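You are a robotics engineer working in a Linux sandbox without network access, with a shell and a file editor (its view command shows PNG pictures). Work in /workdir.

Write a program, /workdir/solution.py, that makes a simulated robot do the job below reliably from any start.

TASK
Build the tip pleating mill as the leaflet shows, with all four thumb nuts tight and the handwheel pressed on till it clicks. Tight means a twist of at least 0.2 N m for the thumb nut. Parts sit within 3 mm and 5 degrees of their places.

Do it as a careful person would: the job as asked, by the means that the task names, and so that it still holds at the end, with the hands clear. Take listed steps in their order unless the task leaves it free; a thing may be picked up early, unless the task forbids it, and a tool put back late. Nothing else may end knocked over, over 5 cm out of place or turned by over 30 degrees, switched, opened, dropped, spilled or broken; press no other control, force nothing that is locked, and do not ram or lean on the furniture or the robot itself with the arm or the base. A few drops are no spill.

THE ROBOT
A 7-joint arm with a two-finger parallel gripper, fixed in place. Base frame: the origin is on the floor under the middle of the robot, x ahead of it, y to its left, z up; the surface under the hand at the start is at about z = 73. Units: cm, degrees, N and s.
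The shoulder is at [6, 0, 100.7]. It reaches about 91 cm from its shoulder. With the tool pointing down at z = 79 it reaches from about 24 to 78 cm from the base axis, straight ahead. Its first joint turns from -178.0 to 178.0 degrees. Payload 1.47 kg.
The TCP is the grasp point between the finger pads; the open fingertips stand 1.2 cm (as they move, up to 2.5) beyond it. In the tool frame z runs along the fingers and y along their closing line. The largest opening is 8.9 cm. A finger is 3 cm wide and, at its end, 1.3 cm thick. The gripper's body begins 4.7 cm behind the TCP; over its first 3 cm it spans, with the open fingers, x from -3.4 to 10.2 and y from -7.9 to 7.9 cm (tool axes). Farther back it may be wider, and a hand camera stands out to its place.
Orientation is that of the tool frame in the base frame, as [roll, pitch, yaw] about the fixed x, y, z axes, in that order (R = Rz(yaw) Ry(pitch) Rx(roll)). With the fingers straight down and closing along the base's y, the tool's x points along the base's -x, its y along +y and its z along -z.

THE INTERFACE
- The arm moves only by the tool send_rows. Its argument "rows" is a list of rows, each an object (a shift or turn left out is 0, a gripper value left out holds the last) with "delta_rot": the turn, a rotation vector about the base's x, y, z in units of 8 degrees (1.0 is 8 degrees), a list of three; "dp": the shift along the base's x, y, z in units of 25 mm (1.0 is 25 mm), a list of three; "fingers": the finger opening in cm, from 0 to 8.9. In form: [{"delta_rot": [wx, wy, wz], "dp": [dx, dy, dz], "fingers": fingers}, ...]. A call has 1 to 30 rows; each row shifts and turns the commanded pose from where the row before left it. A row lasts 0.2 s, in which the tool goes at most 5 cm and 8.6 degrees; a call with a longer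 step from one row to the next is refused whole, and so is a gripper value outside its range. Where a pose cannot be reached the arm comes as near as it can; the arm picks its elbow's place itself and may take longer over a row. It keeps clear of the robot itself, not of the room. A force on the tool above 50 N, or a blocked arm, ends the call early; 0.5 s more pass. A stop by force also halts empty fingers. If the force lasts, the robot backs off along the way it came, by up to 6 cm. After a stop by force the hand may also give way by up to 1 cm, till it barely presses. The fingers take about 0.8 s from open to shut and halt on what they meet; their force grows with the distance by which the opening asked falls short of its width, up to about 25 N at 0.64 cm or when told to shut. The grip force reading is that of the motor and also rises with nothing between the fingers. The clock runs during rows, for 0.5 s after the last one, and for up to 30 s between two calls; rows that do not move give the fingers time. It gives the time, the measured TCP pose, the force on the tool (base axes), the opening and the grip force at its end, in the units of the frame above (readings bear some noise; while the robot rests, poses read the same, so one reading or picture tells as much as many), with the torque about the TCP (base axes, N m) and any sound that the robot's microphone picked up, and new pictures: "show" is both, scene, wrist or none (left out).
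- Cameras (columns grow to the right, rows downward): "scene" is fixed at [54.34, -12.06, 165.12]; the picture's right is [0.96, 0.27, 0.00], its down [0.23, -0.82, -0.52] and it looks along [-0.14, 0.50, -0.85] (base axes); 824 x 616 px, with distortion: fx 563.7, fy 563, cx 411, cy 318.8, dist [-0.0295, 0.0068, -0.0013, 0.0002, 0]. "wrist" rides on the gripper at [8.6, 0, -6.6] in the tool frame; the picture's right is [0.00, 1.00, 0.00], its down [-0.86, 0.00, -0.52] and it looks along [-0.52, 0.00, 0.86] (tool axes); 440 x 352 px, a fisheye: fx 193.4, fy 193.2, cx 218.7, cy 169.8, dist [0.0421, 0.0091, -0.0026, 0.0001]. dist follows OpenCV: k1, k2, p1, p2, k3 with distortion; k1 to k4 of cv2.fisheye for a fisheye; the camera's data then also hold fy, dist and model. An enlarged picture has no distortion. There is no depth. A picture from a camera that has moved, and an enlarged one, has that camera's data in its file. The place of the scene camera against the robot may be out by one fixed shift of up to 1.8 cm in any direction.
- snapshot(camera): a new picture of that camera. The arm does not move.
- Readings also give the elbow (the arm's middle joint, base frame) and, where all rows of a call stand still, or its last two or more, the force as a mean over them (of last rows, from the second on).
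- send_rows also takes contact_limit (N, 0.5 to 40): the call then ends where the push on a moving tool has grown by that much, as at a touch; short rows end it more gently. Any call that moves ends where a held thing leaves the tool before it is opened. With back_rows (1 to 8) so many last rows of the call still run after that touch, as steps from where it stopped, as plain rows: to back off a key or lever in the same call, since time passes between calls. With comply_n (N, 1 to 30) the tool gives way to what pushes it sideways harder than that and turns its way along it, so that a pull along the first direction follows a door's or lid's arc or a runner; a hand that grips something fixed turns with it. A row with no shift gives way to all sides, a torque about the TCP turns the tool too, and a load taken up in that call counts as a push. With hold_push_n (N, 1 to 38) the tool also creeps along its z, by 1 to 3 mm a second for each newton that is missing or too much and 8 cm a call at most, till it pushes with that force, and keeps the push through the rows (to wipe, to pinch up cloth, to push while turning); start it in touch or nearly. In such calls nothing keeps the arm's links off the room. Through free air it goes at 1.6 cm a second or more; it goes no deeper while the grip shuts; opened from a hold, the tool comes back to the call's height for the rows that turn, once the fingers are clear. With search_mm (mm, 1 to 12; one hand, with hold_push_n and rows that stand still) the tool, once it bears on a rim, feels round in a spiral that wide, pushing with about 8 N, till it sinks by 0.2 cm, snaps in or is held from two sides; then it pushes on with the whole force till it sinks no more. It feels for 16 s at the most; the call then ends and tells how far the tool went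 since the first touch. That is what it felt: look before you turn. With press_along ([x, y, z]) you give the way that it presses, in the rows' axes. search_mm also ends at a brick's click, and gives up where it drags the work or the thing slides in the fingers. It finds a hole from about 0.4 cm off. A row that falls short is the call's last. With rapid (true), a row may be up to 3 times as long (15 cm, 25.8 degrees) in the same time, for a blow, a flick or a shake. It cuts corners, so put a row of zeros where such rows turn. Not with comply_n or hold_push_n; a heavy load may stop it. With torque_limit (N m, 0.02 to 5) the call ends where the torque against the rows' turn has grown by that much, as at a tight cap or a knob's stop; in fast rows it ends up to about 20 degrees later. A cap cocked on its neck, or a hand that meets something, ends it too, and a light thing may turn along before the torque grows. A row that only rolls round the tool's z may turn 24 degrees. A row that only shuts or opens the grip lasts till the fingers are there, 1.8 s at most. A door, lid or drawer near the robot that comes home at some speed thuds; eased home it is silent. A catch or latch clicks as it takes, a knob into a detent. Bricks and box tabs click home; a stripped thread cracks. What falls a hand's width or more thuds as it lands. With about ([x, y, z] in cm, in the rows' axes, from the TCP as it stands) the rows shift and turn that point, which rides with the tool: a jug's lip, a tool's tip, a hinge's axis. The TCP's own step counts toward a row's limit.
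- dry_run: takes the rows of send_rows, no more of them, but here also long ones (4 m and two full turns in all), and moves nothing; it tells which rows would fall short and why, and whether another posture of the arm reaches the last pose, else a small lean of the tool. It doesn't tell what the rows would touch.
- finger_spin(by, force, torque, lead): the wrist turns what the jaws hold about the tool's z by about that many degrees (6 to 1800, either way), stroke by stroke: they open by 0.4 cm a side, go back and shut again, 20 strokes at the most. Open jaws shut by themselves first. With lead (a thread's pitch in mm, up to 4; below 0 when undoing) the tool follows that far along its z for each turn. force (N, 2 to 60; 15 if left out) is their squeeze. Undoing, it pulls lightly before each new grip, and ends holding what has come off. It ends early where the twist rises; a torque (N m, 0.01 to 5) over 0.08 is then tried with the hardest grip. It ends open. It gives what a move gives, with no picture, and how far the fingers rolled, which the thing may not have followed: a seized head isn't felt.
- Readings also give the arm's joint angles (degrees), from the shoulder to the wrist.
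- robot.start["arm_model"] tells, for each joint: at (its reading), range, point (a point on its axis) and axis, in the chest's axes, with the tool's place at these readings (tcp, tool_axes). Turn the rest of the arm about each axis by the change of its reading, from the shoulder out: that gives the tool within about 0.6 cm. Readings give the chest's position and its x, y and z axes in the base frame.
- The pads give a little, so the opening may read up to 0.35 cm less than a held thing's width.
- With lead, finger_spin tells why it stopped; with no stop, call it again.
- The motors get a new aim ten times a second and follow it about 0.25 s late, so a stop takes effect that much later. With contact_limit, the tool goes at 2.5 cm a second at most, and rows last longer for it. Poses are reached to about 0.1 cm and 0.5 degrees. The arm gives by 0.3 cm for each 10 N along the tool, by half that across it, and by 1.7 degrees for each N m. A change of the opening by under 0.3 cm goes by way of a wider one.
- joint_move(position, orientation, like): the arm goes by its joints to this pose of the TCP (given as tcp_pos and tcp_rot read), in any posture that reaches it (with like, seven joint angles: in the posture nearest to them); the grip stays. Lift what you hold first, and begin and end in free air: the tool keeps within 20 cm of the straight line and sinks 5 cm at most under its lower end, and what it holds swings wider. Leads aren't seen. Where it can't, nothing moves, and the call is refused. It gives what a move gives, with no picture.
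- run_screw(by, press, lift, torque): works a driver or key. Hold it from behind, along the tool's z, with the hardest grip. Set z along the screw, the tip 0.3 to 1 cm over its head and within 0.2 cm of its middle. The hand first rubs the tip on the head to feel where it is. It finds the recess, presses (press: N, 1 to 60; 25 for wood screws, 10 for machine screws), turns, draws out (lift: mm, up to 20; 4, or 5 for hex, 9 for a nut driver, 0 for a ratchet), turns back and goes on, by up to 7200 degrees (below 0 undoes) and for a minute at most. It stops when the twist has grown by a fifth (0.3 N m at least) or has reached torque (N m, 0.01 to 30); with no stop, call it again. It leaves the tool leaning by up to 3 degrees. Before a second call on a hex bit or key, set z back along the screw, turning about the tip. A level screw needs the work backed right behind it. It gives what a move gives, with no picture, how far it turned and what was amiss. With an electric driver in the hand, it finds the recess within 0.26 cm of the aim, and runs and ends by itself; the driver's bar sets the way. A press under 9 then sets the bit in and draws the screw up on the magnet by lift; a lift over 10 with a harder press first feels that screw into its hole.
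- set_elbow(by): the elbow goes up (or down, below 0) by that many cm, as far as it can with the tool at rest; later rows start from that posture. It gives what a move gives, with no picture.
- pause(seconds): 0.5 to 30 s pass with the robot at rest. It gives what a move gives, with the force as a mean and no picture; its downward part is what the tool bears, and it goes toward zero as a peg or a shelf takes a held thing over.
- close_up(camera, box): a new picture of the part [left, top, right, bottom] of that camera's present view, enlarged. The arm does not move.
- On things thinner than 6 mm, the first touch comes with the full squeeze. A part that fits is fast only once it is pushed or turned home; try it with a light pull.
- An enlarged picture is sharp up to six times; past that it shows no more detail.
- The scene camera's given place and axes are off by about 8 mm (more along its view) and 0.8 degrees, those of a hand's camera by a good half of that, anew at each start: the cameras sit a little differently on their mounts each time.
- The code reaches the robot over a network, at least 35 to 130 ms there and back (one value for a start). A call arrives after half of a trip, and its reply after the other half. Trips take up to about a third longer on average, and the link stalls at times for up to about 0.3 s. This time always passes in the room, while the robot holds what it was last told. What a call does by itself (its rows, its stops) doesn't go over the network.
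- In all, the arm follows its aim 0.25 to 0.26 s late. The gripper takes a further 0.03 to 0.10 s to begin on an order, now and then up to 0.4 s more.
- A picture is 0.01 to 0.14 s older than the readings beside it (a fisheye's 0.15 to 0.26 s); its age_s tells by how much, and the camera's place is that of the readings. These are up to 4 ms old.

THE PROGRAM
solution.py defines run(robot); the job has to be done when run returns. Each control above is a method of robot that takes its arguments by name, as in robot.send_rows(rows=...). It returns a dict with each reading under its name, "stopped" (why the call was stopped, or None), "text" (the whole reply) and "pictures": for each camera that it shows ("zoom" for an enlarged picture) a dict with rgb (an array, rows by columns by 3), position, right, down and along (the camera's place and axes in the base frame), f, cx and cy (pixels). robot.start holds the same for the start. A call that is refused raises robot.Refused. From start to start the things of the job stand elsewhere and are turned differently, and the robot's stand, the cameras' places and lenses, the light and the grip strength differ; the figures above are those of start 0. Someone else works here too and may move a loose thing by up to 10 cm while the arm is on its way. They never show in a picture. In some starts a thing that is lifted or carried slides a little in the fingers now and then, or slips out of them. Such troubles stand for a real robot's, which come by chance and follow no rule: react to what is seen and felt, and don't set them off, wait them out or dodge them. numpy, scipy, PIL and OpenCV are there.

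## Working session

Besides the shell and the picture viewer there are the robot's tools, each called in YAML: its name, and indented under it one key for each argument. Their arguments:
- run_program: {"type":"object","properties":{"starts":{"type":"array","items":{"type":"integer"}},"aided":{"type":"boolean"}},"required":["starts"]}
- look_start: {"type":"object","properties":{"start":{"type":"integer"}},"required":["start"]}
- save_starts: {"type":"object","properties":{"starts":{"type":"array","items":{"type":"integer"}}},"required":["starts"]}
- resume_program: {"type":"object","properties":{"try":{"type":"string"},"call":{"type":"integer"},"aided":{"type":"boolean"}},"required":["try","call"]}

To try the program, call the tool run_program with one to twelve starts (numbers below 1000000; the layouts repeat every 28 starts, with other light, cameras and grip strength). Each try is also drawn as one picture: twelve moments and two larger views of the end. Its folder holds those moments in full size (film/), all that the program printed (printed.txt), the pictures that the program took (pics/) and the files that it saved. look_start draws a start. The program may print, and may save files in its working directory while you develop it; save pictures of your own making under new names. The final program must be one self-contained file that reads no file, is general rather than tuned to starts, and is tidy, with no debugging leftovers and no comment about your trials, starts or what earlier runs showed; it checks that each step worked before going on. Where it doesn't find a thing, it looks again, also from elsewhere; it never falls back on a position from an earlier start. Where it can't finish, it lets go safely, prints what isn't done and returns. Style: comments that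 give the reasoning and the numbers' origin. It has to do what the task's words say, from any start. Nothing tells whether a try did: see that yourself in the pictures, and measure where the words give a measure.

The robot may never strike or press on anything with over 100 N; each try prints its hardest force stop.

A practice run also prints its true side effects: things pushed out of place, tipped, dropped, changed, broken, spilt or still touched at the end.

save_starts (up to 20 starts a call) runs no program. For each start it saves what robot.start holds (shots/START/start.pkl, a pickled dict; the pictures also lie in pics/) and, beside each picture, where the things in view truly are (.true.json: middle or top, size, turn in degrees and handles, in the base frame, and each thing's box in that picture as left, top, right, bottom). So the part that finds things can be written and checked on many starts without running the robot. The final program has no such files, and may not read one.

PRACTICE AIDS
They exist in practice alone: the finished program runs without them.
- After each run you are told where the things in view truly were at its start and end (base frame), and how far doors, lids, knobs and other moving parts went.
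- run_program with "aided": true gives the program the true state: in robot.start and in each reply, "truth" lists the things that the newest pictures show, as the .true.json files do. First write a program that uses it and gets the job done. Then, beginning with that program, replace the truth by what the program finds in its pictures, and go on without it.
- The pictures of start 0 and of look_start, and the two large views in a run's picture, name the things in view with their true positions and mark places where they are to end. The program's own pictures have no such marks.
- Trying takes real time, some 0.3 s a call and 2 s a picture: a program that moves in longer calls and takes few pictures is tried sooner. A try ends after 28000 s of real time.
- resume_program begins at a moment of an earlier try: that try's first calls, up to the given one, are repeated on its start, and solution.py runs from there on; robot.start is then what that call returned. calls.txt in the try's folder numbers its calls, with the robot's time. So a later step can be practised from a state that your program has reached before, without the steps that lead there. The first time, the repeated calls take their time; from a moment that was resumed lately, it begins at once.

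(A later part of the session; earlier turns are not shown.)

```bash
cd /workdir && cat src/60_planning.py src/65_looking.py
```

```text
# ----------------------------------------------------------------------------
# Choosing grasps and ways
# ----------------------------------------------------------------------------
RELEASE_PLAY = 0.8          # how much wider than a part the fingers open to let go


@functools.lru_cache(None)
def grasps(kind, fine):
    """The grasps of a kind of part: the tool's poses in the part's axes, the widths and the costs.

    The hand may lean about the closing line and hold the part off the pads' middle; that lets
    a leaning hand pinch a low part with the corners of its pads.  The fine set also has
    shallower holds, and holds away from the part's middle.
    """
    out = []
    for pinch in kind.pinches:
        offsets = itertools.product(*[np.linspace(-r, r, 1 + 2 * int(np.ceil(r / 1.5))) for r in pinch.room * fine])
        depths = pinch.depths + (pinch.depths[-1] - 0.3,) * fine
        for offset, side, lean in itertools.product(offsets, SIDES, np.arange(0, 360, 7.5 if fine else 15)):
            y = side * np.eye(3)[pinch.axis]
            z = turn(y, lean) @ np.eye(3)[pinch.axis - 1]
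            x = np.cross(y, z)
            for aside, depth in itertools.product((0, -0.45, 0.45, -0.9, 0.9), depths):
                tcp = pinch.middle + offset - aside * x + (depth - tip_length(pinch.width)) * z
                out.append((pose(tcp, np.column_stack([x, y, z])), pinch.width,
                            pinch.cost + np.abs(offset).sum() + abs(aside) + 1.5 * (depths[0] - depth)))
    return [np.array(column) for column in zip(*out)]


class Plan:
    """Grip a part with the tool at `pick`, from that opening; let go of it when it has the pose `goal`."""

    def __init__(self, pick, width, opening, goal, cost, final):
        self.pick, self.width, self.opening = pick, width, min(opening, WIDEST)
        self.goal, self.cost, self.final = goal, cost, final


class Planner:
    """Plans for one part among the things as they are known now.  A fine planner is for
    awkward places: it tries more grasps, with the fingers opened less."""
    MOST_LEAN = 62          # beyond this the hand's body meets the bench, and the reach grows no more
    MOST_SPIN = 160         # the last joint ends at 175 degrees

    def __init__(self, arm, bench, part, fine):
        self.arm, self.bench, self.part, self.kind, self.fine = arm, bench, part, part.kind, fine
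        self.play = 0.7 if fine else 1.3
        self.cloud = np.vstack([apply(T, shape.skin(0.3)) for shape, T in bench.things(part)])
        self.cloud = self.cloud[self.cloud[:, 2] > bench.height + 0.1].astype(np.float32)
        self.floor = np.maximum(cv2.erode(bench.relief(part), np.ones((3, 3))), 0.2)
        self.stances = np.array([pose(R=pointing_down(azimuth) @ turn(EY, lean)) for azimuth in range(0, 360, 30)
                                 for lean in np.linspace(-60, 60, 17 if fine else 9)])

    def comfort(self, tools, width, fair_lean=25):
        """What each tool pose costs for its lean, its reach and its nearness to unknown things;
        infinite where it can't be taken, or has a corner of the hand in the bench or a thing."""
        arm, bench = self.arm, self.bench
        lean = np.degrees(np.arccos(np.clip(-tools[:, 2, 2], -1, 1)))
        slack, spin = arm.slack(tools), np.abs(arm.spin(tools))
        inward = -(tools[:, :3, 2] * unit((tools[:, :3, 3] - arm.shoulder) * [1, 1, 0])).sum(1)
        cost = ((lean / fair_lean) ** 2 + 0.6 * np.maximum(2.5 - slack, 0) + 4 * np.maximum(inward, 0)
                + np.maximum(spin - 130, 0) / 20 + np.clip(15 - arm.bend(tools), 0, 15) / 10)
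        ok = (lean < self.MOST_LEAN) & (slack > 0.3) & (spin < self.MOST_SPIN) & (np.abs(tools[:, 2, 1]) < 0.72)
        corners = hand_shape(width, self.play).corners @ tools[ok, :3, :3].transpose(0, 2, 1) + tools[ok, None, :3, 3]
        above = corners[..., 2] - bench.height
        room = bench.chart.read(bench.room_behind, corners) + np.maximum(above - 15, 0)
        sunk = (above < bench.chart.read(self.floor, corners)).any(1)
        cost[ok] += np.where(sunk, np.inf, 2 * np.maximum(1.5 - room.min(1), 0))
        return np.where(ok, cost, np.inf)

    def crowding(self, tool, width, play, own):
        """What a tool pose costs for the least gap between the things (the part itself at pose `own`)
        and the forearm or the hand, with the hand's way in along its z."""
        cloud = np.vstack([self.cloud, apply(own, self.part.shape.skin(0.3))])
        wrist = self.arm.wrist(tool)
        tall, along = cloud[cloud[:, 2] > wrist[2] - 9] - wrist, unit(self.arm.shoulder - wrist)
        if (np.linalg.norm(tall - np.outer(np.maximum(tall @ along, 0), along), axis=1) < 7).any():
            return np.inf
        q = apply(inverse(tool), cloud)
        q = q[(np.abs(q - [3, 0, -13]) < [9.5, 9.7, 16.5]).all(1)]
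        gap = 0.8
        for box in hand_shape(width, play).all:
            d = q - box.mid
            gap = np.max([np.abs(d[:, 0]) - box.half[0], np.abs(d[:, 1]) - box.half[1], d[:, 2] - box.half[2]], axis=0).min(initial=gap)
            if gap < 0.12:
                return np.inf
        return 4 * (0.8 - gap) ** 2 / 0.8

    def picks(self, most=3000):
        """Ways to grip the part where it lies, about in the order of their cost: (cost, tool pose, width)."""
        G, widths, costs = grasps(self.kind, self.fine)
        tools = (self.part.T @ self.kind.alike[:, None] @ G).reshape(-1, 4, 4)
        widths, costs = np.tile(widths, len(self.kind.alike)), np.tile(costs, len(self.kind.alike))
        # Turns that leave the part as it was give the same tool pose more than once.
        keep = np.unique(np.round(np.column_stack([tools[:, :3].reshape(-1, 12), widths]), 3) + 0.0, axis=0, return_index=True)[1]
        tools, widths, costs = tools[keep], widths[keep], costs[keep]
        for width in set(widths):
            costs[widths == width] += self.comfort(tools[widths == width], width)
        costs += angle_apart(tools, self.arm.tool) / 200
        for T in self.part.shunned:
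            costs += 3 * ((angle_apart(tools, T) < 25) & (np.linalg.norm(tools[:, :3, 3] - T[:3, 3], axis=1) < 2))
        return [(costs[i], tools[i], widths[i]) for i in np.argsort(costs)[:most] if np.isfinite(costs[i])]

    def best_place(self, pick, width, goals, costs, limit, final):
        """The cheapest of some poses to bring the part to, if gripped at `pick`: (cost, pose)."""
        tools = goals @ inverse(self.part.T) @ pick
        # A part goes in best with the tool upright; a nut only so, as it is spun about the tool's z.
        fair_lean = 50 if not final else 1 if self.kind is NUT else 12
        costs = costs + self.comfort(tools, width, fair_lean) + angle_apart(tools, pick) / 300
        best = (limit, None)
        for i in np.argsort(costs)[:8]:
            if costs[i] < best[0]:
                cost = costs[i] + self.crowding(tools[i], width, RELEASE_PLAY, goals[i])
                if cost < best[0]:
                    best = (cost, goals[i])
        return best

    def best_plan(self, picks, places, least, final, limit):
        """The cheapest plan under a limit.  places(pick, width) gives poses and their costs, which are `least` or more."""
        best = None
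        for cost, pick, width in picks:
            if cost + least >= limit:
                break
            cost += self.crowding(pick, width, self.play, self.part.T)
            if cost + least < limit:
                place_cost, goal = self.best_place(pick, width, *places(pick, width), limit - cost, final)
                if goal is not None:
                    best = Plan(pick, width, width + self.play, goal, cost + place_cost, final)
                    limit = best.cost - 0.05
        return best

    def asides(self, pick, width, spots, worth):
        """Poses in which a grasp can set the part down at some spots, and their costs.  It may be let go
        on an edge, to tip into the rest that is wanted, or up to 1.2 cm high where the fingers would
        meet the bench first.  `worth` has a cost for each rest."""
        kind, shape = self.kind, self.part.shape
        poses = self.stances @ inverse(pick) @ self.part.T
        rest, tilt = kind.nearest_rest(poses)
        keep = tilt < kind.sway[rest] + 3
        poses, costs = poses[keep], (worth[rest] + tilt / 20)[keep]
        costs += angle_apart(poses[:, None], self.bench.base @ kind.alike).min(1) / 120
        poses[:, :2, 3] = -poses[:, :2, :3] @ shape.mid
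        poses[:, 2, 3] = -(poses[:, 2, :3] @ shape.corners.T).min(1)
        heights = (poses @ inverse(self.part.T) @ pick)[:, 2]
        fall = np.maximum(0.25 - heights[:, 3] - (heights[:, :3] @ hand_shape(width, self.play).corners.T).min(1), 0)
        poses[:, 2, 3] += fall
        costs += np.where(fall < 1.2, 2 * (fall > 0) + 5 * fall, np.inf)
        return (np.concatenate([pose(spot) @ poses for spot in spots]),
                np.concatenate([costs + 0.5 * k for k in range(len(spots))]))

    def plan(self, goal):
        """Straight to the goal if one grasp suits both ends; else to a free place, to be gripped anew."""
        part, picks, goals = self.part, self.picks(), goal @ self.kind.alike
        direct = self.best_plan(picks, lambda *_: (goals, 0.0), 0.0, True, 30)
        spots, rest = self.bench.free_spots(part), self.kind.nearest_rest(part.T)[0]
        if not spots or direct and (direct.cost < 6 or part.set_aside and rest == 0):
            return direct
        # The nearer its rest to the one in the mill, the better; round parts may roll.  Moving it
        # without turning it over pays only once.
        worth = 12.0 * np.arange(len(self.kind.rests)) + (10 if self.kind in (STEEL, BRASS, WHEEL) else 4)
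        worth[rest] += 15 * (part.set_aside + (rest > 0))
        return self.best_plan(picks, lambda *grasp: self.asides(*grasp, spots, worth), worth.min(), False,
                              direct.cost if direct else 100) or direct

    def resting_place(self, width):
        """Where to set down the part that the tool holds now; None if there is no such place."""
        tool, spots = self.arm.tool, self.bench.free_spots(self.part)
        worth = 12.0 * np.arange(len(self.kind.rests))
        return self.best_place(tool, width, *self.asides(tool, width, spots, worth), 100, False)[1] if spots else None


def plan_for(arm, bench, part, goal):
    """The best plan for a part, or None.  The fine search is slow, so it is left for hard cases."""
    plan = Planner(arm, bench, part, fine=False).plan(goal)
    if plan is None or plan.cost > 30:
        fine = Planner(arm, bench, part, fine=True).plan(goal)
        if plan is None or fine and fine.cost < plan.cost - 5:
            return fine
    return plan


def step_out(bench, part, tool, width):
    """The sideways step after which a gripped part can go straight up: none, unless it lies under
    something, such as the shaft's end."""
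    cloud = np.vstack([apply(T, shape.skin(0.3)) for shape, T in bench.things(part)])
    foot = apply(part.T, part.shape.corners)[:, 2].min()
    cloud = cloud[(cloud[:, 2] > foot + 0.3) & (np.linalg.norm((cloud - part.middle)[:, :2], axis=1) < 14)]

    def gap(shift):
        return min(shape.distance(apply(inverse(T), cloud - shift)).min(initial=9)
                   for shape, T in ((part.shape, part.T), (hand_shape(width), tool)))

    least = min(0.3, gap(0) - 0.1)
    for length, azimuth in [(0, 0), *itertools.product((1, 2, 3, 4.5), range(0, 360, 30))]:
        step = length * heading(azimuth)
        way = [t * step + 0.3 * EZ for t in (0.25, 0.5, 0.75)] + [step + z * EZ for z in np.arange(0.3, 12, 0.5)]
        if all(gap(shift) > least for shift in way):
            return step
    return np.zeros(3)


def lifts_for(arm, bench, poses, load=None):
    """How far each pose must rise for the hand and its load (points in the tool's axes) to be 2 cm over everything."""
    points = np.vstack([hand_shape(round(arm.opening, 1)).skin(2.0), *([] if load is None else [load])])
    relief = bench.height + bench.skyline(2.5) + 2.0
    return np.array([max(0, (bench.chart.read(relief, p) - p[:, 2]).max()) for p in (apply(T, points) for T in poses)])


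def way_over(arm, bench, goal, load=None):
    """Poses from here to the goal that pass over everything.  The way stays low where it can,
    so that nothing has far to fall."""
    poses = arm.line(arm.aim, goal)
    lifts = lifts_for(arm, bench, poses, load) if bench else np.zeros(1)
    if not lifts.any():
        return [arm.drawn_in(T, 0.3) for T in poses]
    # Rise a row early, come down a row late, and leave no dip between two obstacles.
    z = np.array([T[2, 3] for T in poses]) + maximum_filter1d(lifts, 3)
    z = np.minimum(np.maximum.accumulate(z), np.maximum.accumulate(z[::-1])[::-1])
    rows = np.arange(len(z))
    z = (z - 3.0 * np.abs(rows[:, None] - rows)).max(1)
    raised = [arm.drawn_in(shifted(T, (height - T[2, 3]) * EZ), 0.3) for T, height in zip(poses, z)]
    return arm.straight(arm.aim, raised[0]) + raised + raised[-1:] + arm.straight(raised[-1], goal)


def travel(arm, bench, goal, load=None, **options):
    """Go to a pose over everything, and once more if the arm had to be untwisted.  False if it didn't get there."""
    stopped = arm.follow(way_over(arm, bench, goal, load), rest=2, **options)
    if not stopped and arm.is_twisted():
        # Leaning outward, even a flipped wrist can rise; the joints' way needs free air round it.
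        azimuth, *_, spin = arm.unfold(arm.tool)
        stopped = arm.follow(way_over(arm, bench, arm.fold([azimuth, 45, 6, 0, -20, spin]), load))
        if not stopped and arm.tool[2, 3] > BENCH_HEIGHT + 25:
            arm.untwist()
            stopped = arm.reply["stopped"] or arm.follow(way_over(arm, bench, goal, load), rest=2, **options)
    return not stopped and arm.is_at(goal, 1.0)


# ----------------------------------------------------------------------------
# Looking round
# ----------------------------------------------------------------------------
class Unfinished(Exception):
    """The job can't go on."""


def viewpoint(arm, target, distance, spin, lean=(0, 0)):
    """A tool pose from which the hand camera sees a point, 16 degrees off the tool's z and so clear of the fingers."""
    R = arm.fold([bearing(target - arm.shoulder), 0, 0, *lean, spin])[:3, :3]
    eye = target - distance * R @ turn(EY, -16) @ EZ
    return arm.drawn_in(pose(eye - R @ CAMERA[:3, 3], R))


def calibrate(views, base):
    """Fit the base's pose and the hand camera's mounting error to views from several sides.

    The error turns with the hand and the base doesn't, which tells them apart.
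    Returns both, and the least support among the views.
    """
    mount, at = np.eye(4), np.zeros(10)
    # Expected errors: any for the base, 0.3 cm for the bench's height, 0.5 cm and 0.6 degrees for the mount.
    stiffness = 1 / np.array([3, 3, 0.1, 0.3] + [0.5] * 3 + [0.01] * 3) ** 2
    for spread in (1.0, 0.6, 0.3, 0.15, 0.08, 0.04, 0.04):
        for view in views:
            view.set_mount(mount)
        edges = [e for e in (Edges(v, BASE.shape, base, 3 * spread) for v in views) if e.count >= 8]
        if len(edges) < 3:
            return base, mount, 0.0
        moves = free_height_moves(base)
        rates = [np.hstack([e.rates(moves), -e.rates(six_moves(e.view.T))]) for e in edges]
        x = settle_edges(edges, rates, spread, spread / 2, stiffness, at)
        base, mount, at = moved(base, moves, x[:4]), mount @ moved(np.eye(4), six_moves(np.eye(4)), x[4:]), at + x
    return base, mount, min(e.support() for e in edges)


class Lookout:
    """Finds the base, calibrates the hand camera on it, and keeps the picture of the bench up to date."""

    def __init__(self, arm):
        self.arm, self.robot = arm, arm.robot
        self.bench = None
        self.scene_mount = None
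        self.rounds = itertools.cycle([(27, (135, 45, -45, -135)), (23, (150, 70, -20, -110))])    # see make_out

    def go(self, T, **options):
        """Take the empty hand to a pose over everything.  False if it didn't get there."""
        arrived = travel(self.arm, self.bench, T, **options)
        self.arm.raise_elbow()
        return arrived

    def begin(self):
        for base in self.sightings_of_base():
            if base is not None and self.measure_base(base):
                self.seek(self.bench.parts, 4)
                return
        raise Unfinished("the mill's base is not to be made out")

    def sightings_of_base(self):
        """Rough poses of the base: from the fixed camera, then from a sweep with the hand camera."""
        arm = self.arm
        start = bearing(arm.tool[:3, 3] - arm.shoulder)
        yield find_base(View(self.robot.start["pictures"]["scene"]), arm.shoulder)
        for offset in (0, -35, 35, -70, 70, -105):
            target = (arm.shoulder + 52 * heading(start + offset)) * [1, 1, 0] + BENCH_HEIGHT * EZ
            self.go(viewpoint(arm, target, 45, 90), fingers=WIDEST)
            yield find_base(arm.look(), arm.shoulder)

    def measure_base(self, base):
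        """Look at the base from several sides, and take in the bench round it.  False if it isn't there."""
        arm, wide, close = self.arm, [], []
        first = 1 if arm.spin(arm.tool) > 0 else -1
        # Spins of 110 degrees either way show the mount's error across the tool, leans its error along it.
        for spin, lean in ((110 * first, (25, 0)), (0, (0, -28)), (-110 * first, (-25, 0)), (-20 * first, (0, 10)),
                           (60 * first, (0, 0)), (140 * first, (0, 0))):
            self.go(viewpoint(arm, apply(base, 4 * EZ), 33, spin, lean), fingers=WIDEST)
            wide.append(arm.look())
            seen = None if close else find_base(wide[-1], arm.shoulder)
            base = base if seen is None else seen
            close.append(arm.look_at(apply(base, BASE.shape.corners), 15) or wide[-1])
            if len(close) >= 4:
                fitted, mount, support = max((calibrate(close, base @ flat_pose(0, 0, 0, yaw)) for yaw in (0, 180)),
                                             key=lambda c: c[2])
                if support > 0.35:
                    break
        else:
            return False
        # The chamfers make the base look 0.1 cm lower than it is, so the task's figure stands if it is near.
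        if abs(fitted[2, 3] - BENCH_HEIGHT) < 0.35:
            fitted[2, 3] = BENCH_HEIGHT
        arm.mount, self.bench = mount, Bench(fitted, arm.shoulder)
        self.survey_scene()
        for view in wide:
            view.set_mount(mount)
            self.bench.survey(view)
        return True

    def survey_scene(self):
        """Take in the fixed camera's picture, moved so that the base is where the hand camera found it."""
        first = self.scene_mount is None
        view = View((self.robot.start if first else self.robot.snapshot(camera="scene"))["pictures"]["scene"])
        if first:
            seen = find_base(view, self.arm.shoulder)
            agrees = seen is not None and np.abs(seen - self.bench.base).max() < 8 and angle_apart(seen, self.bench.base) < 8
            self.scene_mount = inverse(view.T) @ self.bench.base @ inverse(seen) @ view.T if agrees else np.eye(4)
        view.set_mount(self.scene_mount)
        self.bench.survey(view, fixed_camera=True)

    def look_down_on(self, target, distance=24, spin=None):
        """Bring the hand camera over a point; the hand leans out to far ones."""
        arm = self.arm
        spin = np.clip(arm.spin(arm.tool), -120, 120) if spin is None else spin
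        lean = np.clip(2 * (np.hypot(*(target - arm.shoulder)[:2]) - 62), 0, 35)
        T = viewpoint(arm, target, distance, spin, (0, -lean))
        self.go(arm.drawn_in(shifted(T, lifts_for(arm, self.bench, [T])[0] * EZ)), fingers=WIDEST)

    def seek(self, parts, most=99, enough=all):
        """Look from one place after another till the parts are found."""
        arm, bench = self.arm, self.bench
        places = [(p.last_seen, 26, None) for p in parts if p.T is None and p.last_seen is not None]
        places += [(P, 24, 0 if abs(arm.spin(arm.tool)) > 50 else 100) for P, _, _ in places]
        places += [(apply(bench.base, (x, y, 0)), 38, spin) for spin in (-70, 70)
                   for x, y in ((-28, 4), (28, 4), (0, 10), (-14, -8), (14, -8), (-45, 12), (45, 12))]
        for k, (target, distance, spin) in enumerate(places[:most]):
            if enough(p.T is not None for p in parts):
                return
            self.look_down_on(target, distance, spin)
            bench.survey(arm.look())
            if k % 3 == 0 and not enough(p.T is not None for p in parts):
                self.survey_scene()

    def make_out(self, part, centre):
        """Look from four sides for a part that may lie anyhow within 15 cm of a point.  If it isn't there, it
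        is lost, unless it was sighted further off.  Neighbours that have moved may have been knocked over."""
        arm, bench, wide, close = self.arm, self.bench, [], []
        centre = np.array([centre[0], centre[1], bench.height + 3])
        others = {p: p.middle for p in bench.parts if p.loose and p is not part}
        part.fell, part.views, sightings = True, [], [part.T]
        distance, spins = next(self.rounds)
        for spin in spins[::1 if arm.spin(arm.tool) > 0 else -1]:
            self.look_down_on(centre, distance, spin)
            wide.append(arm.look())
            close.append(arm.look_at(ring(centre, 2, 13, 5)[0]) or wide[-1])
            bench.survey(wide[-1])
            sightings.append(part.T)
        for p, middle in others.items():
            p.fell |= np.linalg.norm(middle - centre) < 15 and (p.T is None or np.linalg.norm(p.middle - middle) > 0.7)
        sightings = [T for T in sightings if T is not None]
        T, support = free_pose(bench, part, wide, close, centre, sightings)
        # A part that is there has a support of 0.44 to 0.8, chance edges give up to 0.4; a sighting there helps.
        sighted = any(part.shape.outside(U, T) < 1 for U in sightings)
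        if support > (0.33 if sighted else 0.42):
            self.settle(part, T, close)
        elif part.T is not None and np.linalg.norm(part.middle - centre) < 12:
            part.lose()

    def settle(self, part, T, views):
        """Note a pose that was fitted freely; if it is all but at rest, it is at rest."""
        resting = part.kind.settled(T, self.bench.level(apply(T, part.shape.mid)))
        part.T, part.doubt, part.views = resting if part.shape.outside(T, resting) < 0.17 else T, 0.1, views

    def locate(self, parts):
        """Look for the missing ones of some like parts, till one at least is known."""
        self.seek(parts, 3)
        for part in parts:
            if part.T is None and part.last_seen is not None:
                self.make_out(part, part.last_seen)
        self.seek(parts, enough=any)
        for x, y in ((0, 0), (-22, 0), (22, 0), (0, 22), (-22, 22), (22, 22), (0, 0)):
            if all(part.T is None for part in parts):
                self.make_out(parts[0], apply(self.bench.base, (x, y, 0)))

    def examine(self, part):
        """Look round from where the hand is, then closely at the part.
        False if it isn't there, or if the hand had to move to make it out."""
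        arm, bench, expected = self.arm, self.bench, part.middle
        bench.survey(arm.look())
        if part.T is None or np.linalg.norm(part.middle - expected) > 3:
            return False
        poses, screens = lookalikes(part.kind, part.T), bench.things(part)
        view = arm.look_at(np.vstack([apply(T, part.shape.corners) for T in poses]), 8)
        if view is None:
            return False
        if part.views:
            T, support = fit([view], part.shape, part.T, 0.15, screens=screens)
            if support > 0.28 and part.shape.outside(part.T, T) < 0.3:
                self.settle(part, fit(part.views + [view], part.shape, part.T, 0.1, six_moves, screens)[0], part.views)
                return True
        elif not part.fell:
            moves = flat_moves if bench.level(part.middle) == bench.height else free_height_moves
            T, _ = best_fit([view], part.shape, poses, 0.3, moves, screens)
            # A second round gives each lookalike the benefit of the place that the best one has found.
            T, support = best_fit([view], part.shape, lookalikes(part.kind, T), 0.1, moves, screens)
            if support > 0.42:
                part.T, part.doubt = T, 0.03
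                return True
        self.make_out(part, part.middle)
        return False

    def confirm(self, part, goal):
        """Look whether a part that was just let go has stayed at its goal; if not, note where it is."""
        arm, bench, views = self.arm, self.bench, []
        part.T, poses = goal, lookalikes(part.kind, goal, part.fell)
        for _ in range(2):
            if views:
                self.look_down_on(goal[:3, 3], 20, -np.sign(arm.spin(arm.tool)) * 60)
            views.append(arm.look_at(np.vstack([apply(T, part.shape.corners) for T in poses]), 8))
            T, support = best_fit(views, part.shape, poses, 0.2, free_height_moves, bench.things(part))
            if support > 0.35 and part.shape.apart(T, goal) < 0.3:
                return True
        part.T = T
        if support < 0.35:
            part.lose()
        self.make_out(part, goal[:3, 3])
        return part.lies_at(goal)
```

```bash
cd /workdir && cat src/70_job.py; cat dev/hooks.py; cat dev/ed.py
```

```text
# ----------------------------------------------------------------------------
# The job
# ----------------------------------------------------------------------------
class Slipped(Exception):
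    """The part has left the fingers."""


class Job:
    TOUCH = 5.0             # N; the force reading's noise is 0.5 N
    TWIST = 0.3             # N m; the task asks for 0.2 at least
    SEATED = 0.3            # cm; a part that has missed its seat stays 0.5 cm short or more
    THREAD = 0.55           # cm; a loose nut rests this far above its block

    def __init__(self, robot):
        self.robot, self.arm = robot, Arm(robot)
        self.lookout = Lookout(self.arm)
        self.bench = None
        self.part = self.width = None       # the held part and its width between the pads
        self.in_hand = self.outline = None  # its pose in the tool's axes, and how it looked when it was gripped
        self.steps_done = 0

    def run(self):
        self.lookout.begin()
        self.bench = self.lookout.bench
        for kind, at in STEPS:
            self.install(kind, self.bench.base @ pose(at))
            self.steps_done += 1

    def install(self, kind, goal):
        """Bring one part of a kind to its place, whatever comes between."""
        for _ in range(20):
            try:
                if self.part:
                    self.put_back()
                if self.attempt(self.choose(kind, goal), goal):
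                    return
            except Slipped:
                self.after_slip()
        raise Unfinished(f"a {kind.name} would not go into its place")

    def attempt(self, part, goal):
        """One go at a part.  True if it is in its place after that."""
        if part.views and part.lies_at(goal) and part.kind not in (NUT, WHEEL):     # it slipped right into it
            part.T, part.placed = goal, True
            return True
        plan = self.approach(part, goal)
        if plan is None or not self.take(part, plan):
            return False
        if not plan.final:
            self.put_down(plan.goal)
            return False
        return self.put_in(plan.goal) and self.finish(part, plan.goal)

    def choose(self, kind, goal):
        """Of the parts of a kind that are left, the one that was already handled, else the nearest."""
        left = [p for p in self.bench.parts if p.kind is kind and not p.placed]
        if any(p.T is None for p in left):
            self.lookout.locate(left)
        left = [p for p in left if p.T is not None]
        if not left:
            raise Unfinished(f"a {kind.name} is not to be found")
        return min(left, key=lambda p: (not (p.fell or p.set_aside), np.linalg.norm(p.middle - goal[:3, 3])))

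    # ---- taking a part up

    def approach(self, part, goal):
        """Hover 7 cm short of a grasp that was planned on a fresh, close look.  None if the part has gone."""
        arm = self.arm
        plan = plan_for(arm, self.bench, part, goal)
        for _ in range(3):
            if plan is None:
                # Seen from nearer by, there may be a way after all.
                self.lookout.look_down_on(part.middle)
            else:
                hover = arm.drawn_in(plan.pick @ pose(-7 * EZ), 0.3)
                if not self.lookout.go(hover, fingers=plan.opening):
                    part.shunned.append(plan.pick)
                    return None
            if not self.lookout.examine(part):
                return None
            old, plan = plan, plan_for(arm, self.bench, part, goal)
            if old and plan and old.opening == plan.opening and angle_apart(old.pick, plan.pick) < 20 \
                    and np.linalg.norm(old.pick[:3, 3] - plan.pick[:3, 3]) < 2.5:
                return plan
        return None

    def take(self, part, plan):
        """Grip the part and lift it by 2 cm.  False, with the hand drawn back, if that didn't work."""
        arm = self.arm
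        hover = arm.drawn_in(plan.pick @ pose(-6.5 * EZ), 0.3)
        step = step_out(self.bench, part, plan.pick, plan.width)
        way_in = [arm.drawn_in(T, 0.2) for T in arm.straight(hover, plan.pick, 0.5)]
        arm.follow(arm.straight(arm.aim, hover) + way_in, rest=1, contact_limit=self.TOUCH)
        part.views = []
        # The pads give, so the opening reads up to 0.35 cm short.
        if arm.is_at(plan.pick) and -0.4 < arm.grip(0) - plan.width < 0.3:
            middle = apply(inverse(arm.tool), plan.pick[:3, 3])
            # The fingers centre the part and square it up; along their pads it stays where it was.
            self.in_hand = pose(middle * [1, 0, 1]) @ inverse(plan.pick) @ part.T
            self.part, self.width, part.held = part, plan.width, True
            self.note_hold()
            corners = [arm.aim] + [arm.drawn_in(shifted(arm.aim, by), 0.2)
                                   for by in (0.3 * EZ, 0.3 * EZ + step, 2 * EZ + step)]
            # The heaviest part weighs 4 N; what takes 15 N to lift is caught on something.
            if not self.move_held([T for a, b in zip(corners, corners[1:]) for T in arm.straight(a, b, 0.5)],
                                  contact_limit=15):
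                return True
            self.part, part.held = None, False
        arm.grip(plan.opening)
        arm.move(hover)
        part.doubt, part.fell = 1.0, True
        part.shunned.append(plan.pick)
        return False

    # ---- carrying it

    def look_in_hand(self, model, gain):
        """Picture the held part and fit a model to it: the view, the pose and its support.
        More freedom always fits a little better, so a pose far from the expected one has to gain support."""
        arm = self.arm
        view = arm.look_at(apply(arm.tool @ self.in_hand, self.part.shape.corners), 15) or arm.look()
        tool, expected = view.tool, view.tool @ self.in_hand
        slides, pivot = [slide(tool[:3, i]) for i in range(3)], swing(tool[:3, 1], apply(tool, (0, 0, 1.5)))
        near = fit([view], model, expected, 0.15, lambda _: slides)
        down = unit(-EZ + tool[2, 1] * tool[:3, 1])      # the way that its weight draws it between the pads
        starts = [shifted(moved(expected, [pivot], [np.radians(a)]), d * down)
                  for d in (0, 0.4, 0.8, 1.2) for a in (0, -7, 7, -15, 15)]
        starts += [shifted(expected, x * tool[:3, 0]) for x in (-0.6, 0.6)]
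        far = max((fit([view], model, T, 0.25, lambda _: slides + [pivot]) for T in starts), key=lambda f: f[1])
        return view, *(far if far[1] > near[1] + gain else near)

    def note_hold(self):
        """Keep the outline of the freshly gripped part.  One picture tells a thing's distance badly, so
        the part is taken to be at its old height, and a small difference is the fit's, not the part's."""
        shape = self.outline = self.part.shape
        view, T, support = self.look_in_hand(shape, 0.1)
        if support > 0.4:       # else something stands in the way
            expected, middle = view.tool @ self.in_hand, apply(T, shape.mid)
            sight = unit(middle - view.eye)
            level = shifted(T, sight * (apply(expected, shape.mid) - middle)[2] / min(sight[2], -0.4))
            if support > 0.55 and shape.apart(level, expected) > 0.45:
                self.in_hand = inverse(view.tool) @ level
            self.outline = Outline(view, shape, T, view.tool @ self.in_hand)

    def check_hold(self):
        """Look whether the part has slid in the fingers, and go on from where it is now.  False if it has
        swung round or can't be made out (a good hold has a support of 0.5 to 0.8); it then needs a new grip."""
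        part = self.part
        view, T, support = self.look_in_hand(self.outline, 0.1 if self.outline is part.shape else 0.04)
        expected = view.tool @ self.in_hand
        if support < 0.38 or angle_apart(T, expected) > 12:
            part.fell = True
            return part.set_aside > 3       # by then it is the light that is poor, not the hold
        was, now = apply(expected, part.shape.corners), apply(T, part.shape.corners)
        if np.linalg.norm(np.cross(now - was, unit(was - view.eye)), axis=1).max() > 0.12:
            self.in_hand = inverse(view.tool) @ T
        return True

    def move_held(self, poses, **options):
        stopped = self.arm.follow(poses, **options)
        self.feel_grip()
        return stopped

    def feel_grip(self):
        if self.arm.opening < self.width - 0.45:
            raise Slipped

    def tool_for(self, T):
        """The tool's pose that gives the held part the pose T."""
        return T @ inverse(self.in_hand)

    def bring(self, T, step=3.5, **options):
        """Take the held part straight to a pose.  Returns why the arm stopped on the way, or None."""
        return self.move_held(self.arm.straight(self.arm.aim, self.tool_for(T), step), **options)

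    def carry(self, T):
        """Take the held part to a pose over everything.  False unless it gets there, lying well in the fingers."""
        arm, load = self.arm, apply(self.in_hand, self.part.shape.skin(1.0))
        arrived = travel(arm, self.bench, arm.drawn_in(self.tool_for(T), 0.3), load)
        self.feel_grip()
        return self.check_hold() and arrived

    def let_go(self):
        """Open a little, and note where the part was left."""
        arm, part = self.arm, self.part
        part.T, part.doubt, part.held, self.part = arm.tool @ self.in_hand, 0.3, False, None
        arm.grip(min(self.width + RELEASE_PLAY, WIDEST))

    def draw_back(self):
        arm = self.arm
        arm.follow([arm.drawn_in(T, 0.2) for T in arm.straight(arm.aim, arm.aim @ pose(-7 * EZ), 1.5)], rest=2)

    def after_slip(self):
        """Find the part again.  If it still hangs in the fingers by a corner, it is lowered first."""
        arm, part = self.arm, self.part
        if arm.grip(0) > 0.3:
            arm.move(shifted(arm.aim, (self.bench.height + 3 - arm.aim[2, 3]) * EZ), 0.5, contact_limit=self.TOUCH)
            self.width = arm.opening
            self.let_go()
            self.draw_back()
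        part.T, part.set_aside, self.part = arm.tool @ self.in_hand, 0, None
        part.lose()
        part.last_seen[2] = self.bench.height
        self.lookout.make_out(part, part.last_seen)

    def put_down(self, T):
        """Set the held part on the bench at a pose, to be taken up anew."""
        part = self.part
        self.carry(shifted(T, (6 if part.fell else 2.5) * EZ))      # it may hang lower than is known
        self.bring(shifted(T, -0.5 * EZ), 0.25, contact_limit=self.TOUCH)
        self.let_go()
        part.fell |= part.kind.nearest_rest(part.T)[1] > 5
        part.T, part.doubt = part.kind.settled(part.T, self.bench.level(part.middle)), 1.0
        part.set_aside += 1
        self.draw_back()

    def put_back(self):
        """Set the held part down at a free place if the hold allows it, else where it came from."""
        part, source = self.part, self.part.T
        part.T = self.arm.tool @ self.in_hand
        T = Planner(self.arm, self.bench, part, fine=True).resting_place(self.width)
        self.put_down(source if T is None else T)

    # ---- putting it in

    def put_in(self, goal):
        """Fit the held part at its goal.  False, with the part lifted out again, if it won't go."""
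        arm, kind, mill = self.arm, self.part.kind, self.bench.base
        over_studs = self.bench.height + STUD_TOP + 0.8 - apply(goal, kind.shape.corners)[:, 2].min()
        # The handwheel comes down 0.8 cm off the shaft's end, wherever the roller's play has left that.
        outward = mill[:3, 0] * (SHAFT_END + 1.0 - apply(inverse(mill), goal[:3, 3])[0]) * (kind is WHEEL)
        entry = shifted(goal, over_studs * EZ + outward)
        steady = self.carry(shifted(entry, 1.2 * EZ))
        for _ in range(3):
            if not steady:
                break
            self.bring(entry, 0.3, rest=1)      # slowly, as that ends more exactly
            if kind is WHEEL:
                seated = self.press_on(goal, outward)
            else:
                seated = self.push(shifted(goal, self.THREAD * EZ * (kind is NUT)))
            if seated:
                return True
            out = shifted(arm.aim, (entry - arm.aim @ self.in_hand)[2, 3] * EZ)
            self.move_held(arm.straight(arm.aim, out, 1.0), rest=2, contact_limit=20)
            steady = self.check_hold()
        return False

    def short_of(self, T, way):
        return (self.tool_for(T)[:3, 3] - self.arm.tool[:3, 3]) @ way

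    def push(self, T):
        """Lower the part till it bears at the pose T.  False if it stays higher.

        The holes have 0.05 cm of play, about what the arm and the camera are good for.  Where the part
        rubs on a stud, the hand yields to the sideways force; where it stands on a rim, it feels for the hole.
        """
        arm, short, felt = self.arm, np.inf, False
        for force in (6, 8, 11, 14, 17, 20):
            before = short
            self.bring(shifted(T, -0.25 * EZ), 0.3, contact_limit=force)
            short = self.short_of(T, -EZ)
            if short < 0.15:
                break
            if short < before - 0.1:
                arm.wait()
                T = shifted(T, 0.015 * arm.force * [1, 1, 0])
            elif short < self.SEATED or felt:
                break
            else:
                arm.feel_for_hole(-EZ, 8)
                self.feel_grip()
                T, felt = shifted(T, (arm.tool - self.tool_for(T))[:3, 3] * [1, 1, 0]), True
        return short < self.SEATED

    def press_on(self, goal, outward):
        """Lower the handwheel beside the shaft and press it on till it clicks."""
        arm, way = self.arm, -unit(outward)
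        if self.bring(shifted(goal, outward), 0.5, rest=2, contact_limit=self.TOUCH):
            return False
        clicked = False
        for force in (6, 12, 18, 25):
            self.bring(shifted(goal, way * (0.3 + force / 20)), 0.2, contact_limit=force)
            clicked = arm.heard("snap") or arm.heard("click")
            if not clicked and self.short_of(goal, way) > 0.9:
                arm.feel_for_hole(way, 8)
                self.feel_grip()
                clicked = arm.heard("snap") or arm.heard("click")
                off = (arm.tool - self.tool_for(goal))[:3, 3]
                goal = shifted(goal, off - (off @ way) * way)
            if clicked or self.short_of(goal, way) > 0.9:
                break
        # The press has pushed the roller to the end of its play; it is brought back to the middle.
        self.bring(goal if clicked else shifted(goal, outward), 0.1 if clicked else 0.4, rest=1, contact_limit=self.TOUCH if clicked else 15)
        return clicked

    def finish(self, part, goal):
        """Leave the part in its place, a nut run down tight, and look at it.  False if it has to be done again."""
        self.let_go()
        fast = part.kind is not NUT or self.tighten(goal)
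        self.draw_back()
        part.placed = self.lookout.confirm(part, goal) and fast
        return part.placed

    def tighten(self, goal):
        """Run the nut down till the twist rises.  Before each spell the open hand is set upright over the stud."""
        arm = self.arm
        lowest = goal[2, 3] + 0.3 + tip_length(self.width)      # the fingertips keep 0.3 cm off the block
        height = lowest + self.THREAD
        for _ in range(7):
            arm.move(pose((*goal[:2, 3], max(height, lowest)), pointing_down(bearing(arm.tool[:3, 0]))), 0.2, rest=1)
            arm.spin_fingers(by=720, force=15, torque=self.TWIST, lead=1.0)       # the thread's pitch is 1 mm
            height = arm.tool[2, 3]
            if arm.opening < self.width:        # the fingers found only the stud
                break
            if "torque asked" in (arm.reply["stopped"] or ""):
                return True
            if arm.reply["stopped"]:
                arm.grip(self.width + RELEASE_PLAY)
        return False

    def withdraw(self):
        """Set down what is still held, and take the hand well clear of everything."""
        arm = self.arm
        if self.part:
            with contextlib.suppress(Slipped):
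                self.put_back()
        q = arm.unfold(arm.aim)
        arm.move(arm.drawn_in(shifted(arm.aim, max(0, BENCH_HEIGHT + 30 - arm.aim[2, 3]) * EZ)), contact_limit=15)
        arm.follow(arm.line(arm.aim, arm.fold([q[0], 36, 8, 0, 0, np.clip(q[5], -90, 90)])))


def run(robot):
    job = Job(robot)
    try:
        job.run()
    except (Unfinished, robot.Refused) as reason:
        print(f"Not done: {reason}. Still to fit:", ", ".join(kind.name for kind, _ in STEPS[job.steps_done:]))
    job.withdraw()

# ================= development hooks (not part of the final program) =================
import time as _time, traceback as _tb, pickle as _pk, re as _re
np.set_printoptions(precision=2, suppress=True, linewidth=200)
_S = dict(n=0, truth=None, job=None, fits=[])
_LOG = open('log.txt', 'w')
def _say(*a):
    j = _S['job']
    print('[%d %.0fs]' % (_S['n'], j.arm.reply['time'] if j else 0), *a, file=_LOG, flush=True)
def _loud(*a):
    _say('!!', *a); _S.setdefault('loud', []).append(' '.join(str(x) for x in ('[%d]' % _S['n'],) + a))
class _Spy:
    def __init__(s, r): s._r, s.start = r, r.start; s.Refused = r.Refused
    def __getattr__(s, k):
        f = getattr(s._r, k)
        def g(**kw):
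            _S['n'] += 1
            r = f(**kw)
            if r.get('truth'): _S['truth'] = r['truth']
            t = r.get('text', '')
            odd = [l[:110] for l in t.split('\n') if l and not _re.match('chest|elbow|joint|tcp_|time|contact_f|ft_t|opening|finger_f|mean f', l)]
            if odd and k not in ('snapshot', 'close_up'):
                _say('   ', k, odd, 'F', r.get('contact_force'), 'o', r.get('opening'))
            return r
        return g
def _mill(T):
    j = _S['job']; b = j.lookout.bench
    return apply(inverse(b.base), T[:3, 3]) if b else T[:3, 3]
def _wrap(cls, name, after=None, before=None):
    f = getattr(cls, name) if isinstance(cls, type) else globals()[name]
    def g(*a, **k):
        pre = before(*a, **k) if before else None
        r = f(*a, **k)
        if after: after(r, pre, *a, **k)
        return r
    if isinstance(cls, type): setattr(cls, name, g)
    else: globals()[name] = g
_NAMES = {'brown bearing block': 'brown block', 'white bearing block': 'white block', 'blue bearing block': 'blue block'}
def _true(kind, T):
    t = _S['truth']
    if not t: return ''
    t = t if isinstance(t, list) else t.get('things', t)
    if isinstance(t, dict): t = [x for v in t.values() for x in (v if isinstance(v, list) else v.get('things', []))]
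    c = [x for x in t if _NAMES.get(x['name'], x['name']) == kind.name]
    if not c: return 'true:unseen'
    m = apply(T, kind.shape.mid); x = min(c, key=lambda x: np.linalg.norm(x['centre'] - m))
    return 'true-est %s tilt %s' % (x['centre'] - m, x['tilt'])
_wrap(None, 'fit', lambda r, p, *a, **k: _S['fits'].append(r))
_wrap(None, 'calibrate', lambda r, p, *a: _say('calib base', r[0][:3, 3], '%.2f' % bearing(r[0][:, 0]), 'mount', r[1][:3, 3], turn_vector(r[1][:3, :3]), 'sup %.2f' % r[2]))
def _sv(r, pre, b, view, fixed_camera=False):
    ch = []
    for p, T in zip(b.parts, pre[0]):
        if T is None and p.T is not None: ch.append('+%s%s' % (p.kind.name[:5], _mill(p.T).round(0)[:2]))
        elif T is not None and p.T is None: ch.append('-%s%s' % (p.kind.name[:5], _mill(T).round(0)[:2]))
        elif T is not None and np.linalg.norm(apply(T, p.shape.mid) - p.middle) > 1.5: ch.append('%s%s>%s' % (p.kind.name[:5], _mill(T).round(0)[:2], _mill(p.T).round(0)[:2]))
    miss = [p.kind.name for p in b.parts if p.T is None]
    if len(ch) > 8: ch = [len(ch)]
    if ch or miss: (_say if len(ch) == 1 and not isinstance(ch[0], str) and not miss else _loud)('survey', 'scene' if fixed_camera else 'wrist', *ch, 'missing', miss if miss else '-', '%.1fs' % (_time.process_time() - pre[1]))
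_wrap(Bench, 'survey', _sv, lambda b, *a, **k: ([p.T for p in b.parts], _time.process_time()))
def _dump(what, goal=None, part=None, **more):
    j = _S['job']; b = j.lookout.bench; _S[what] = _S.get(what, 0) + 1
    if what == 'noplan' and _S[what] > 6: return
    d = dict(base=b.base, board=b.board, wood=np.packbits(b.wood), hidden=np.packbits(b.hidden), parts=[(p.T, p.placed, p.fell, p.set_aside, p.held) for p in b.parts], mount=j.arm.mount,
             reply={k: v for k, v in j.arm.reply.items() if k not in ('pictures', 'truth')}, goal=goal, part=b.parts.index(part) if part else None, truth=_S['truth'], **more)
    _pk.dump(d, open('%s%03d.pkl' % (what, _S['n']), 'wb'))
def _pl(r, t, P, goal):
    if r is None: return _dump('noplan', goal, P.part) or _loud('NO PLAN', P.fine, P.kind.name, _mill(P.part.T), '%.1fs' % (_time.process_time() - t))
    _say('plan', P.kind.name, 'FINE' * P.fine, _mill(P.part.T).round(1), 'direct' if r.final else 'aside%s' % _mill(r.goal).round(0), 'w%.1f lean %.0f spin %.0f slack %.1f cost %.1f (%.1fs)' % (r.width, angle_between(r.pick[:3, 2], -EZ), P.arm.spin(r.pick), P.arm.slack(r.pick), r.cost, _time.process_time() - t))
_wrap(Planner, 'plan', _pl, lambda *a: _time.process_time())
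_wrap(Lookout, 'examine', lambda r, T, L, p: (_say if r else _loud)('examine', p.kind.name, r, *(('sup %.2f' % _S['fits'][-1][1] if p.views else 'sup %.2f' % _S['bf'][-1][1], 'rest %d tilt %.0f' % p.kind.nearest_rest(p.T), 'moved', p.middle - apply(T, p.shape.mid), _true(p.kind, p.T)) if r else ())), lambda L, p: p.T)
_wrap(Lookout, 'go', lambda r, _, L, T, **k: r or _loud('GO FAILED', _mill(L.arm.tool), _mill(T), L.arm.reply['joint angles']))
_wrap(Job, 'take', lambda r, _, J, p, pl: (_say if r else _loud)('take', p.kind.name, r, 'o', J.arm.opening, 'J7 %.0f/%.0f' % (J.arm.reply['joint angles'][6], -J.arm.spin(J.arm.tool)), 'off', apply(inverse(J.arm.tool), pl.pick[:3, 3])))
def _sih(r, pre, J, *a):
    m = J.part.shape.mid; f = _S['fits']; far = max(f[1:], key=lambda f: f[1]); exp = J.in_hand
    T = inverse(r[0].tool) @ r[1]
    _S['sih'] = 'sup %.2f/%.2f' % (f[0][1], far[1]) + ' d %s rot %.1f' % (apply(T, m) - apply(exp, m), turn_vector(T[:3, :3] @ exp[:3, :3].T)[1])
    if r[2] < 0.42: _loud('HOLD UNSEEN', J.part.kind.name, _S['sih'])
_wrap(Job, 'look_in_hand', _sih, lambda *a: _S['fits'].clear())
def _ch(name):
    def f(r, pre, J):
        slid = J.in_hand is not pre
        (_loud if slid or r is False else _say)(name, J.part.kind.name, 'SLID' if slid else 'SWUNG' if r is False else '', _S['sih'], _true(J.part.kind, J.arm.tool @ J.in_hand))
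    return f
_wrap(Job, 'check_hold', _ch('hold'), lambda J: J.in_hand)
_wrap(Job, 'note_hold', _ch('grip'), lambda J: J.in_hand)
_wrap(Job, 'push', lambda r, _, J, T: (_say if r else _loud)('push', J.part.kind.name, r, 'short %.2f' % J.short_of(T, -EZ), 'F', J.arm.force))
_wrap(Job, 'press_on', lambda r, _, J, *a: (_say if r else _loud)('press', r, _mill(J.arm.tool @ J.in_hand)))
_wrap(Job, 'tighten', lambda r, _, J, g: r or _loud('NOT TIGHT'))
_wrap(Arm, 'feel_for_hole', lambda r, _, A, *a: _loud('felt', _S['job'].part.kind.name, [l[-22:] for l in A.reply['text'].split('\n') if 'since' in l], (A.reply['stopped'] or '')[:40]))
_wrap(Job, 'after_slip', None, lambda J: _loud('SLIP', J.part.kind.name, _mill(J.arm.tool), 'o', J.arm.opening))
_S['bf'] = []
_wrap(None, 'best_fit', lambda r, p, *a, **k: _S['bf'].append(r))
_wrap(Lookout, 'confirm', lambda r, _, L, p, g: (_say if r and len(_S['bf']) == 1 else _loud)('confirm', p.kind.name, r, len(_S['bf']), 'sup %.2f' % _S['bf'][-1][1], L.bench.base[:3, :3].T @ (_S['bf'][-1][0][:3, 3] - g[:3, 3]), _true(p.kind, g)), lambda L, p, g: _S['bf'].clear())
_wrap(None, 'free_pose', lambda r, *a: _S.update(fp=r[1]))
_wrap(Lookout, 'make_out', lambda r, _, L, p, c: _loud('make_out', p.kind.name, 'sup %.2f/%.2f' % (_S['bf'][-1][1], _S['fp']), *(('none',) if p.T is None else (len(p.views), _mill(p.T).round(1), 'rest %d tilt %.0f' % p.kind.nearest_rest(p.T), _true(p.kind, p.T)))))
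_wrap(None, 'step_out', lambda r, _, *a: r.any() and _loud('STEP OUT', r))
_wrap(Job, 'put_back', None, lambda J: _loud('PUT BACK', J.part.kind.name))
_wrap(Arm, 'raise_elbow', lambda r, pre, A: A.reply is pre or _say('elbow', pre['elbow'], '>', A.reply['elbow'], A.reply['joint angles'], A.reply['time'] - pre['time']), lambda A: A.reply)
_wrap(Arm, 'untwist', lambda r, pre, A: _loud('UNTWIST', pre, '>', A.reply['joint angles']), lambda A: A.reply['joint angles'])
_DROP = @DROP@
if _DROP < 0:
    _DROP = 0; _travel = travel
    def travel(arm, bench, goal, load=None, **o):
        _S['tr'] = _S.get('tr', 0) + 1
        if bench and _S['tr'] % 11 == 0:
            az, *_, spin = arm.unfold(arm.tool); T = arm.fold([az, 45, 6, 0, -20, 0])
            arm.follow(way_over(arm, bench, T, load))
            try:
                arm.note(arm.robot.joint_move(position=T[:3, 3].tolist(), orientation=Rotation.from_matrix(T[:3, :3]).as_euler('xyz', degrees=True).tolist(), like=[az, 0, 0, 100, -170, -60, 160])); arm.aim = arm.tool.copy()
                _loud('FORCED FLIP', load is not None, arm.reply['joint angles'])
            except arm.robot.Refused as e: _loud('flip refused', e)
        return _travel(arm, bench, goal, load, **o)
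if _DROP:
    _carry = Job.carry
    def carry(self, T):
        rng = _S.setdefault('rng', np.random.default_rng(int(abs(self.bench.base[0, 3] * 1e4))))
        arm = self.arm
        if not self.part.fell and rng.random() < _DROP:
            poses = way_over(arm, self.bench, arm.drawn_in(self.tool_for(T), 0.3), apply(self.in_hand, self.part.shape.skin(1.0)))
            n = int(rng.integers(2, len(poses) + 1))
            arm.follow(poses[:n]); arm.grip(min(self.width + 1.0, 8.9)); arm.wait(1.0); arm.grip(0)
            raise Slipped
        return _carry(self, T)
    Job.carry = carry
    Job.tighten = lambda self, goal: True
    _conf = Lookout.confirm
    Lookout.confirm = lambda self, part, goal: part.kind is NUT or _conf(self, part, goal)
    def _as(r, pre, J):
        k, m = pre; t = _S['truth']
        J.robot.snapshot(camera='scene'); t = _S['truth']
        c = [x for x in (t if isinstance(t, list) else [x for v in t.values() for x in v]) if _NAMES.get(x['name'], x['name']) == k.name]
        _say('  TRUE', [(_mill(pose(x['centre'])).round(1).tolist(), x['tilt']) for x in c])
    _wrap(Job, 'after_slip', None, lambda J: _as(None, (J.part.kind, None), J))
_wrap(Job, '__init__', lambda r, _, J, robot: _S.update(job=J))
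_run = run
def run(robot):
    t = _time.time()
    try: _run(_Spy(robot))
    except Exception:
        _loud(_tb.format_exc()[-700:])
    print('\n'.join(l[:120] if 'line' not in l else l for l in _S.get('loud', [])[-8:]))
    print('steps', _S['job'].steps_done, 'calls', _S['n'], 'real %.0f cpu %.0f' % (_time.time() - t, _time.process_time()))
def sub(p,a,b,n=1):
    p='/workdir/src/'+p if not p.startswith('dev') else '/workdir/'+p
    s=open(p).read(); assert s.count(a)>=1,(p,a); open(p,'w').write(s.replace(a,b) if n==0 else s.replace(a,b,n))
def between(p,a,b,new):
    p='/workdir/src/'+p if not p.startswith('dev') else '/workdir/'+p
    s=open(p).read(); i=s.index(a); j=s.index(b,i) if b else len(s); open(p,'w').write(s[:i]+new+s[j:])
G,K,V,A,F,B,P,L,J='10_geometry.py 20_kit.py 30_views.py 40_arm.py 50_finding.py 55_bench.py 60_planning.py 65_looking.py 70_job.py'.split()
H='dev/hooks.py'
```

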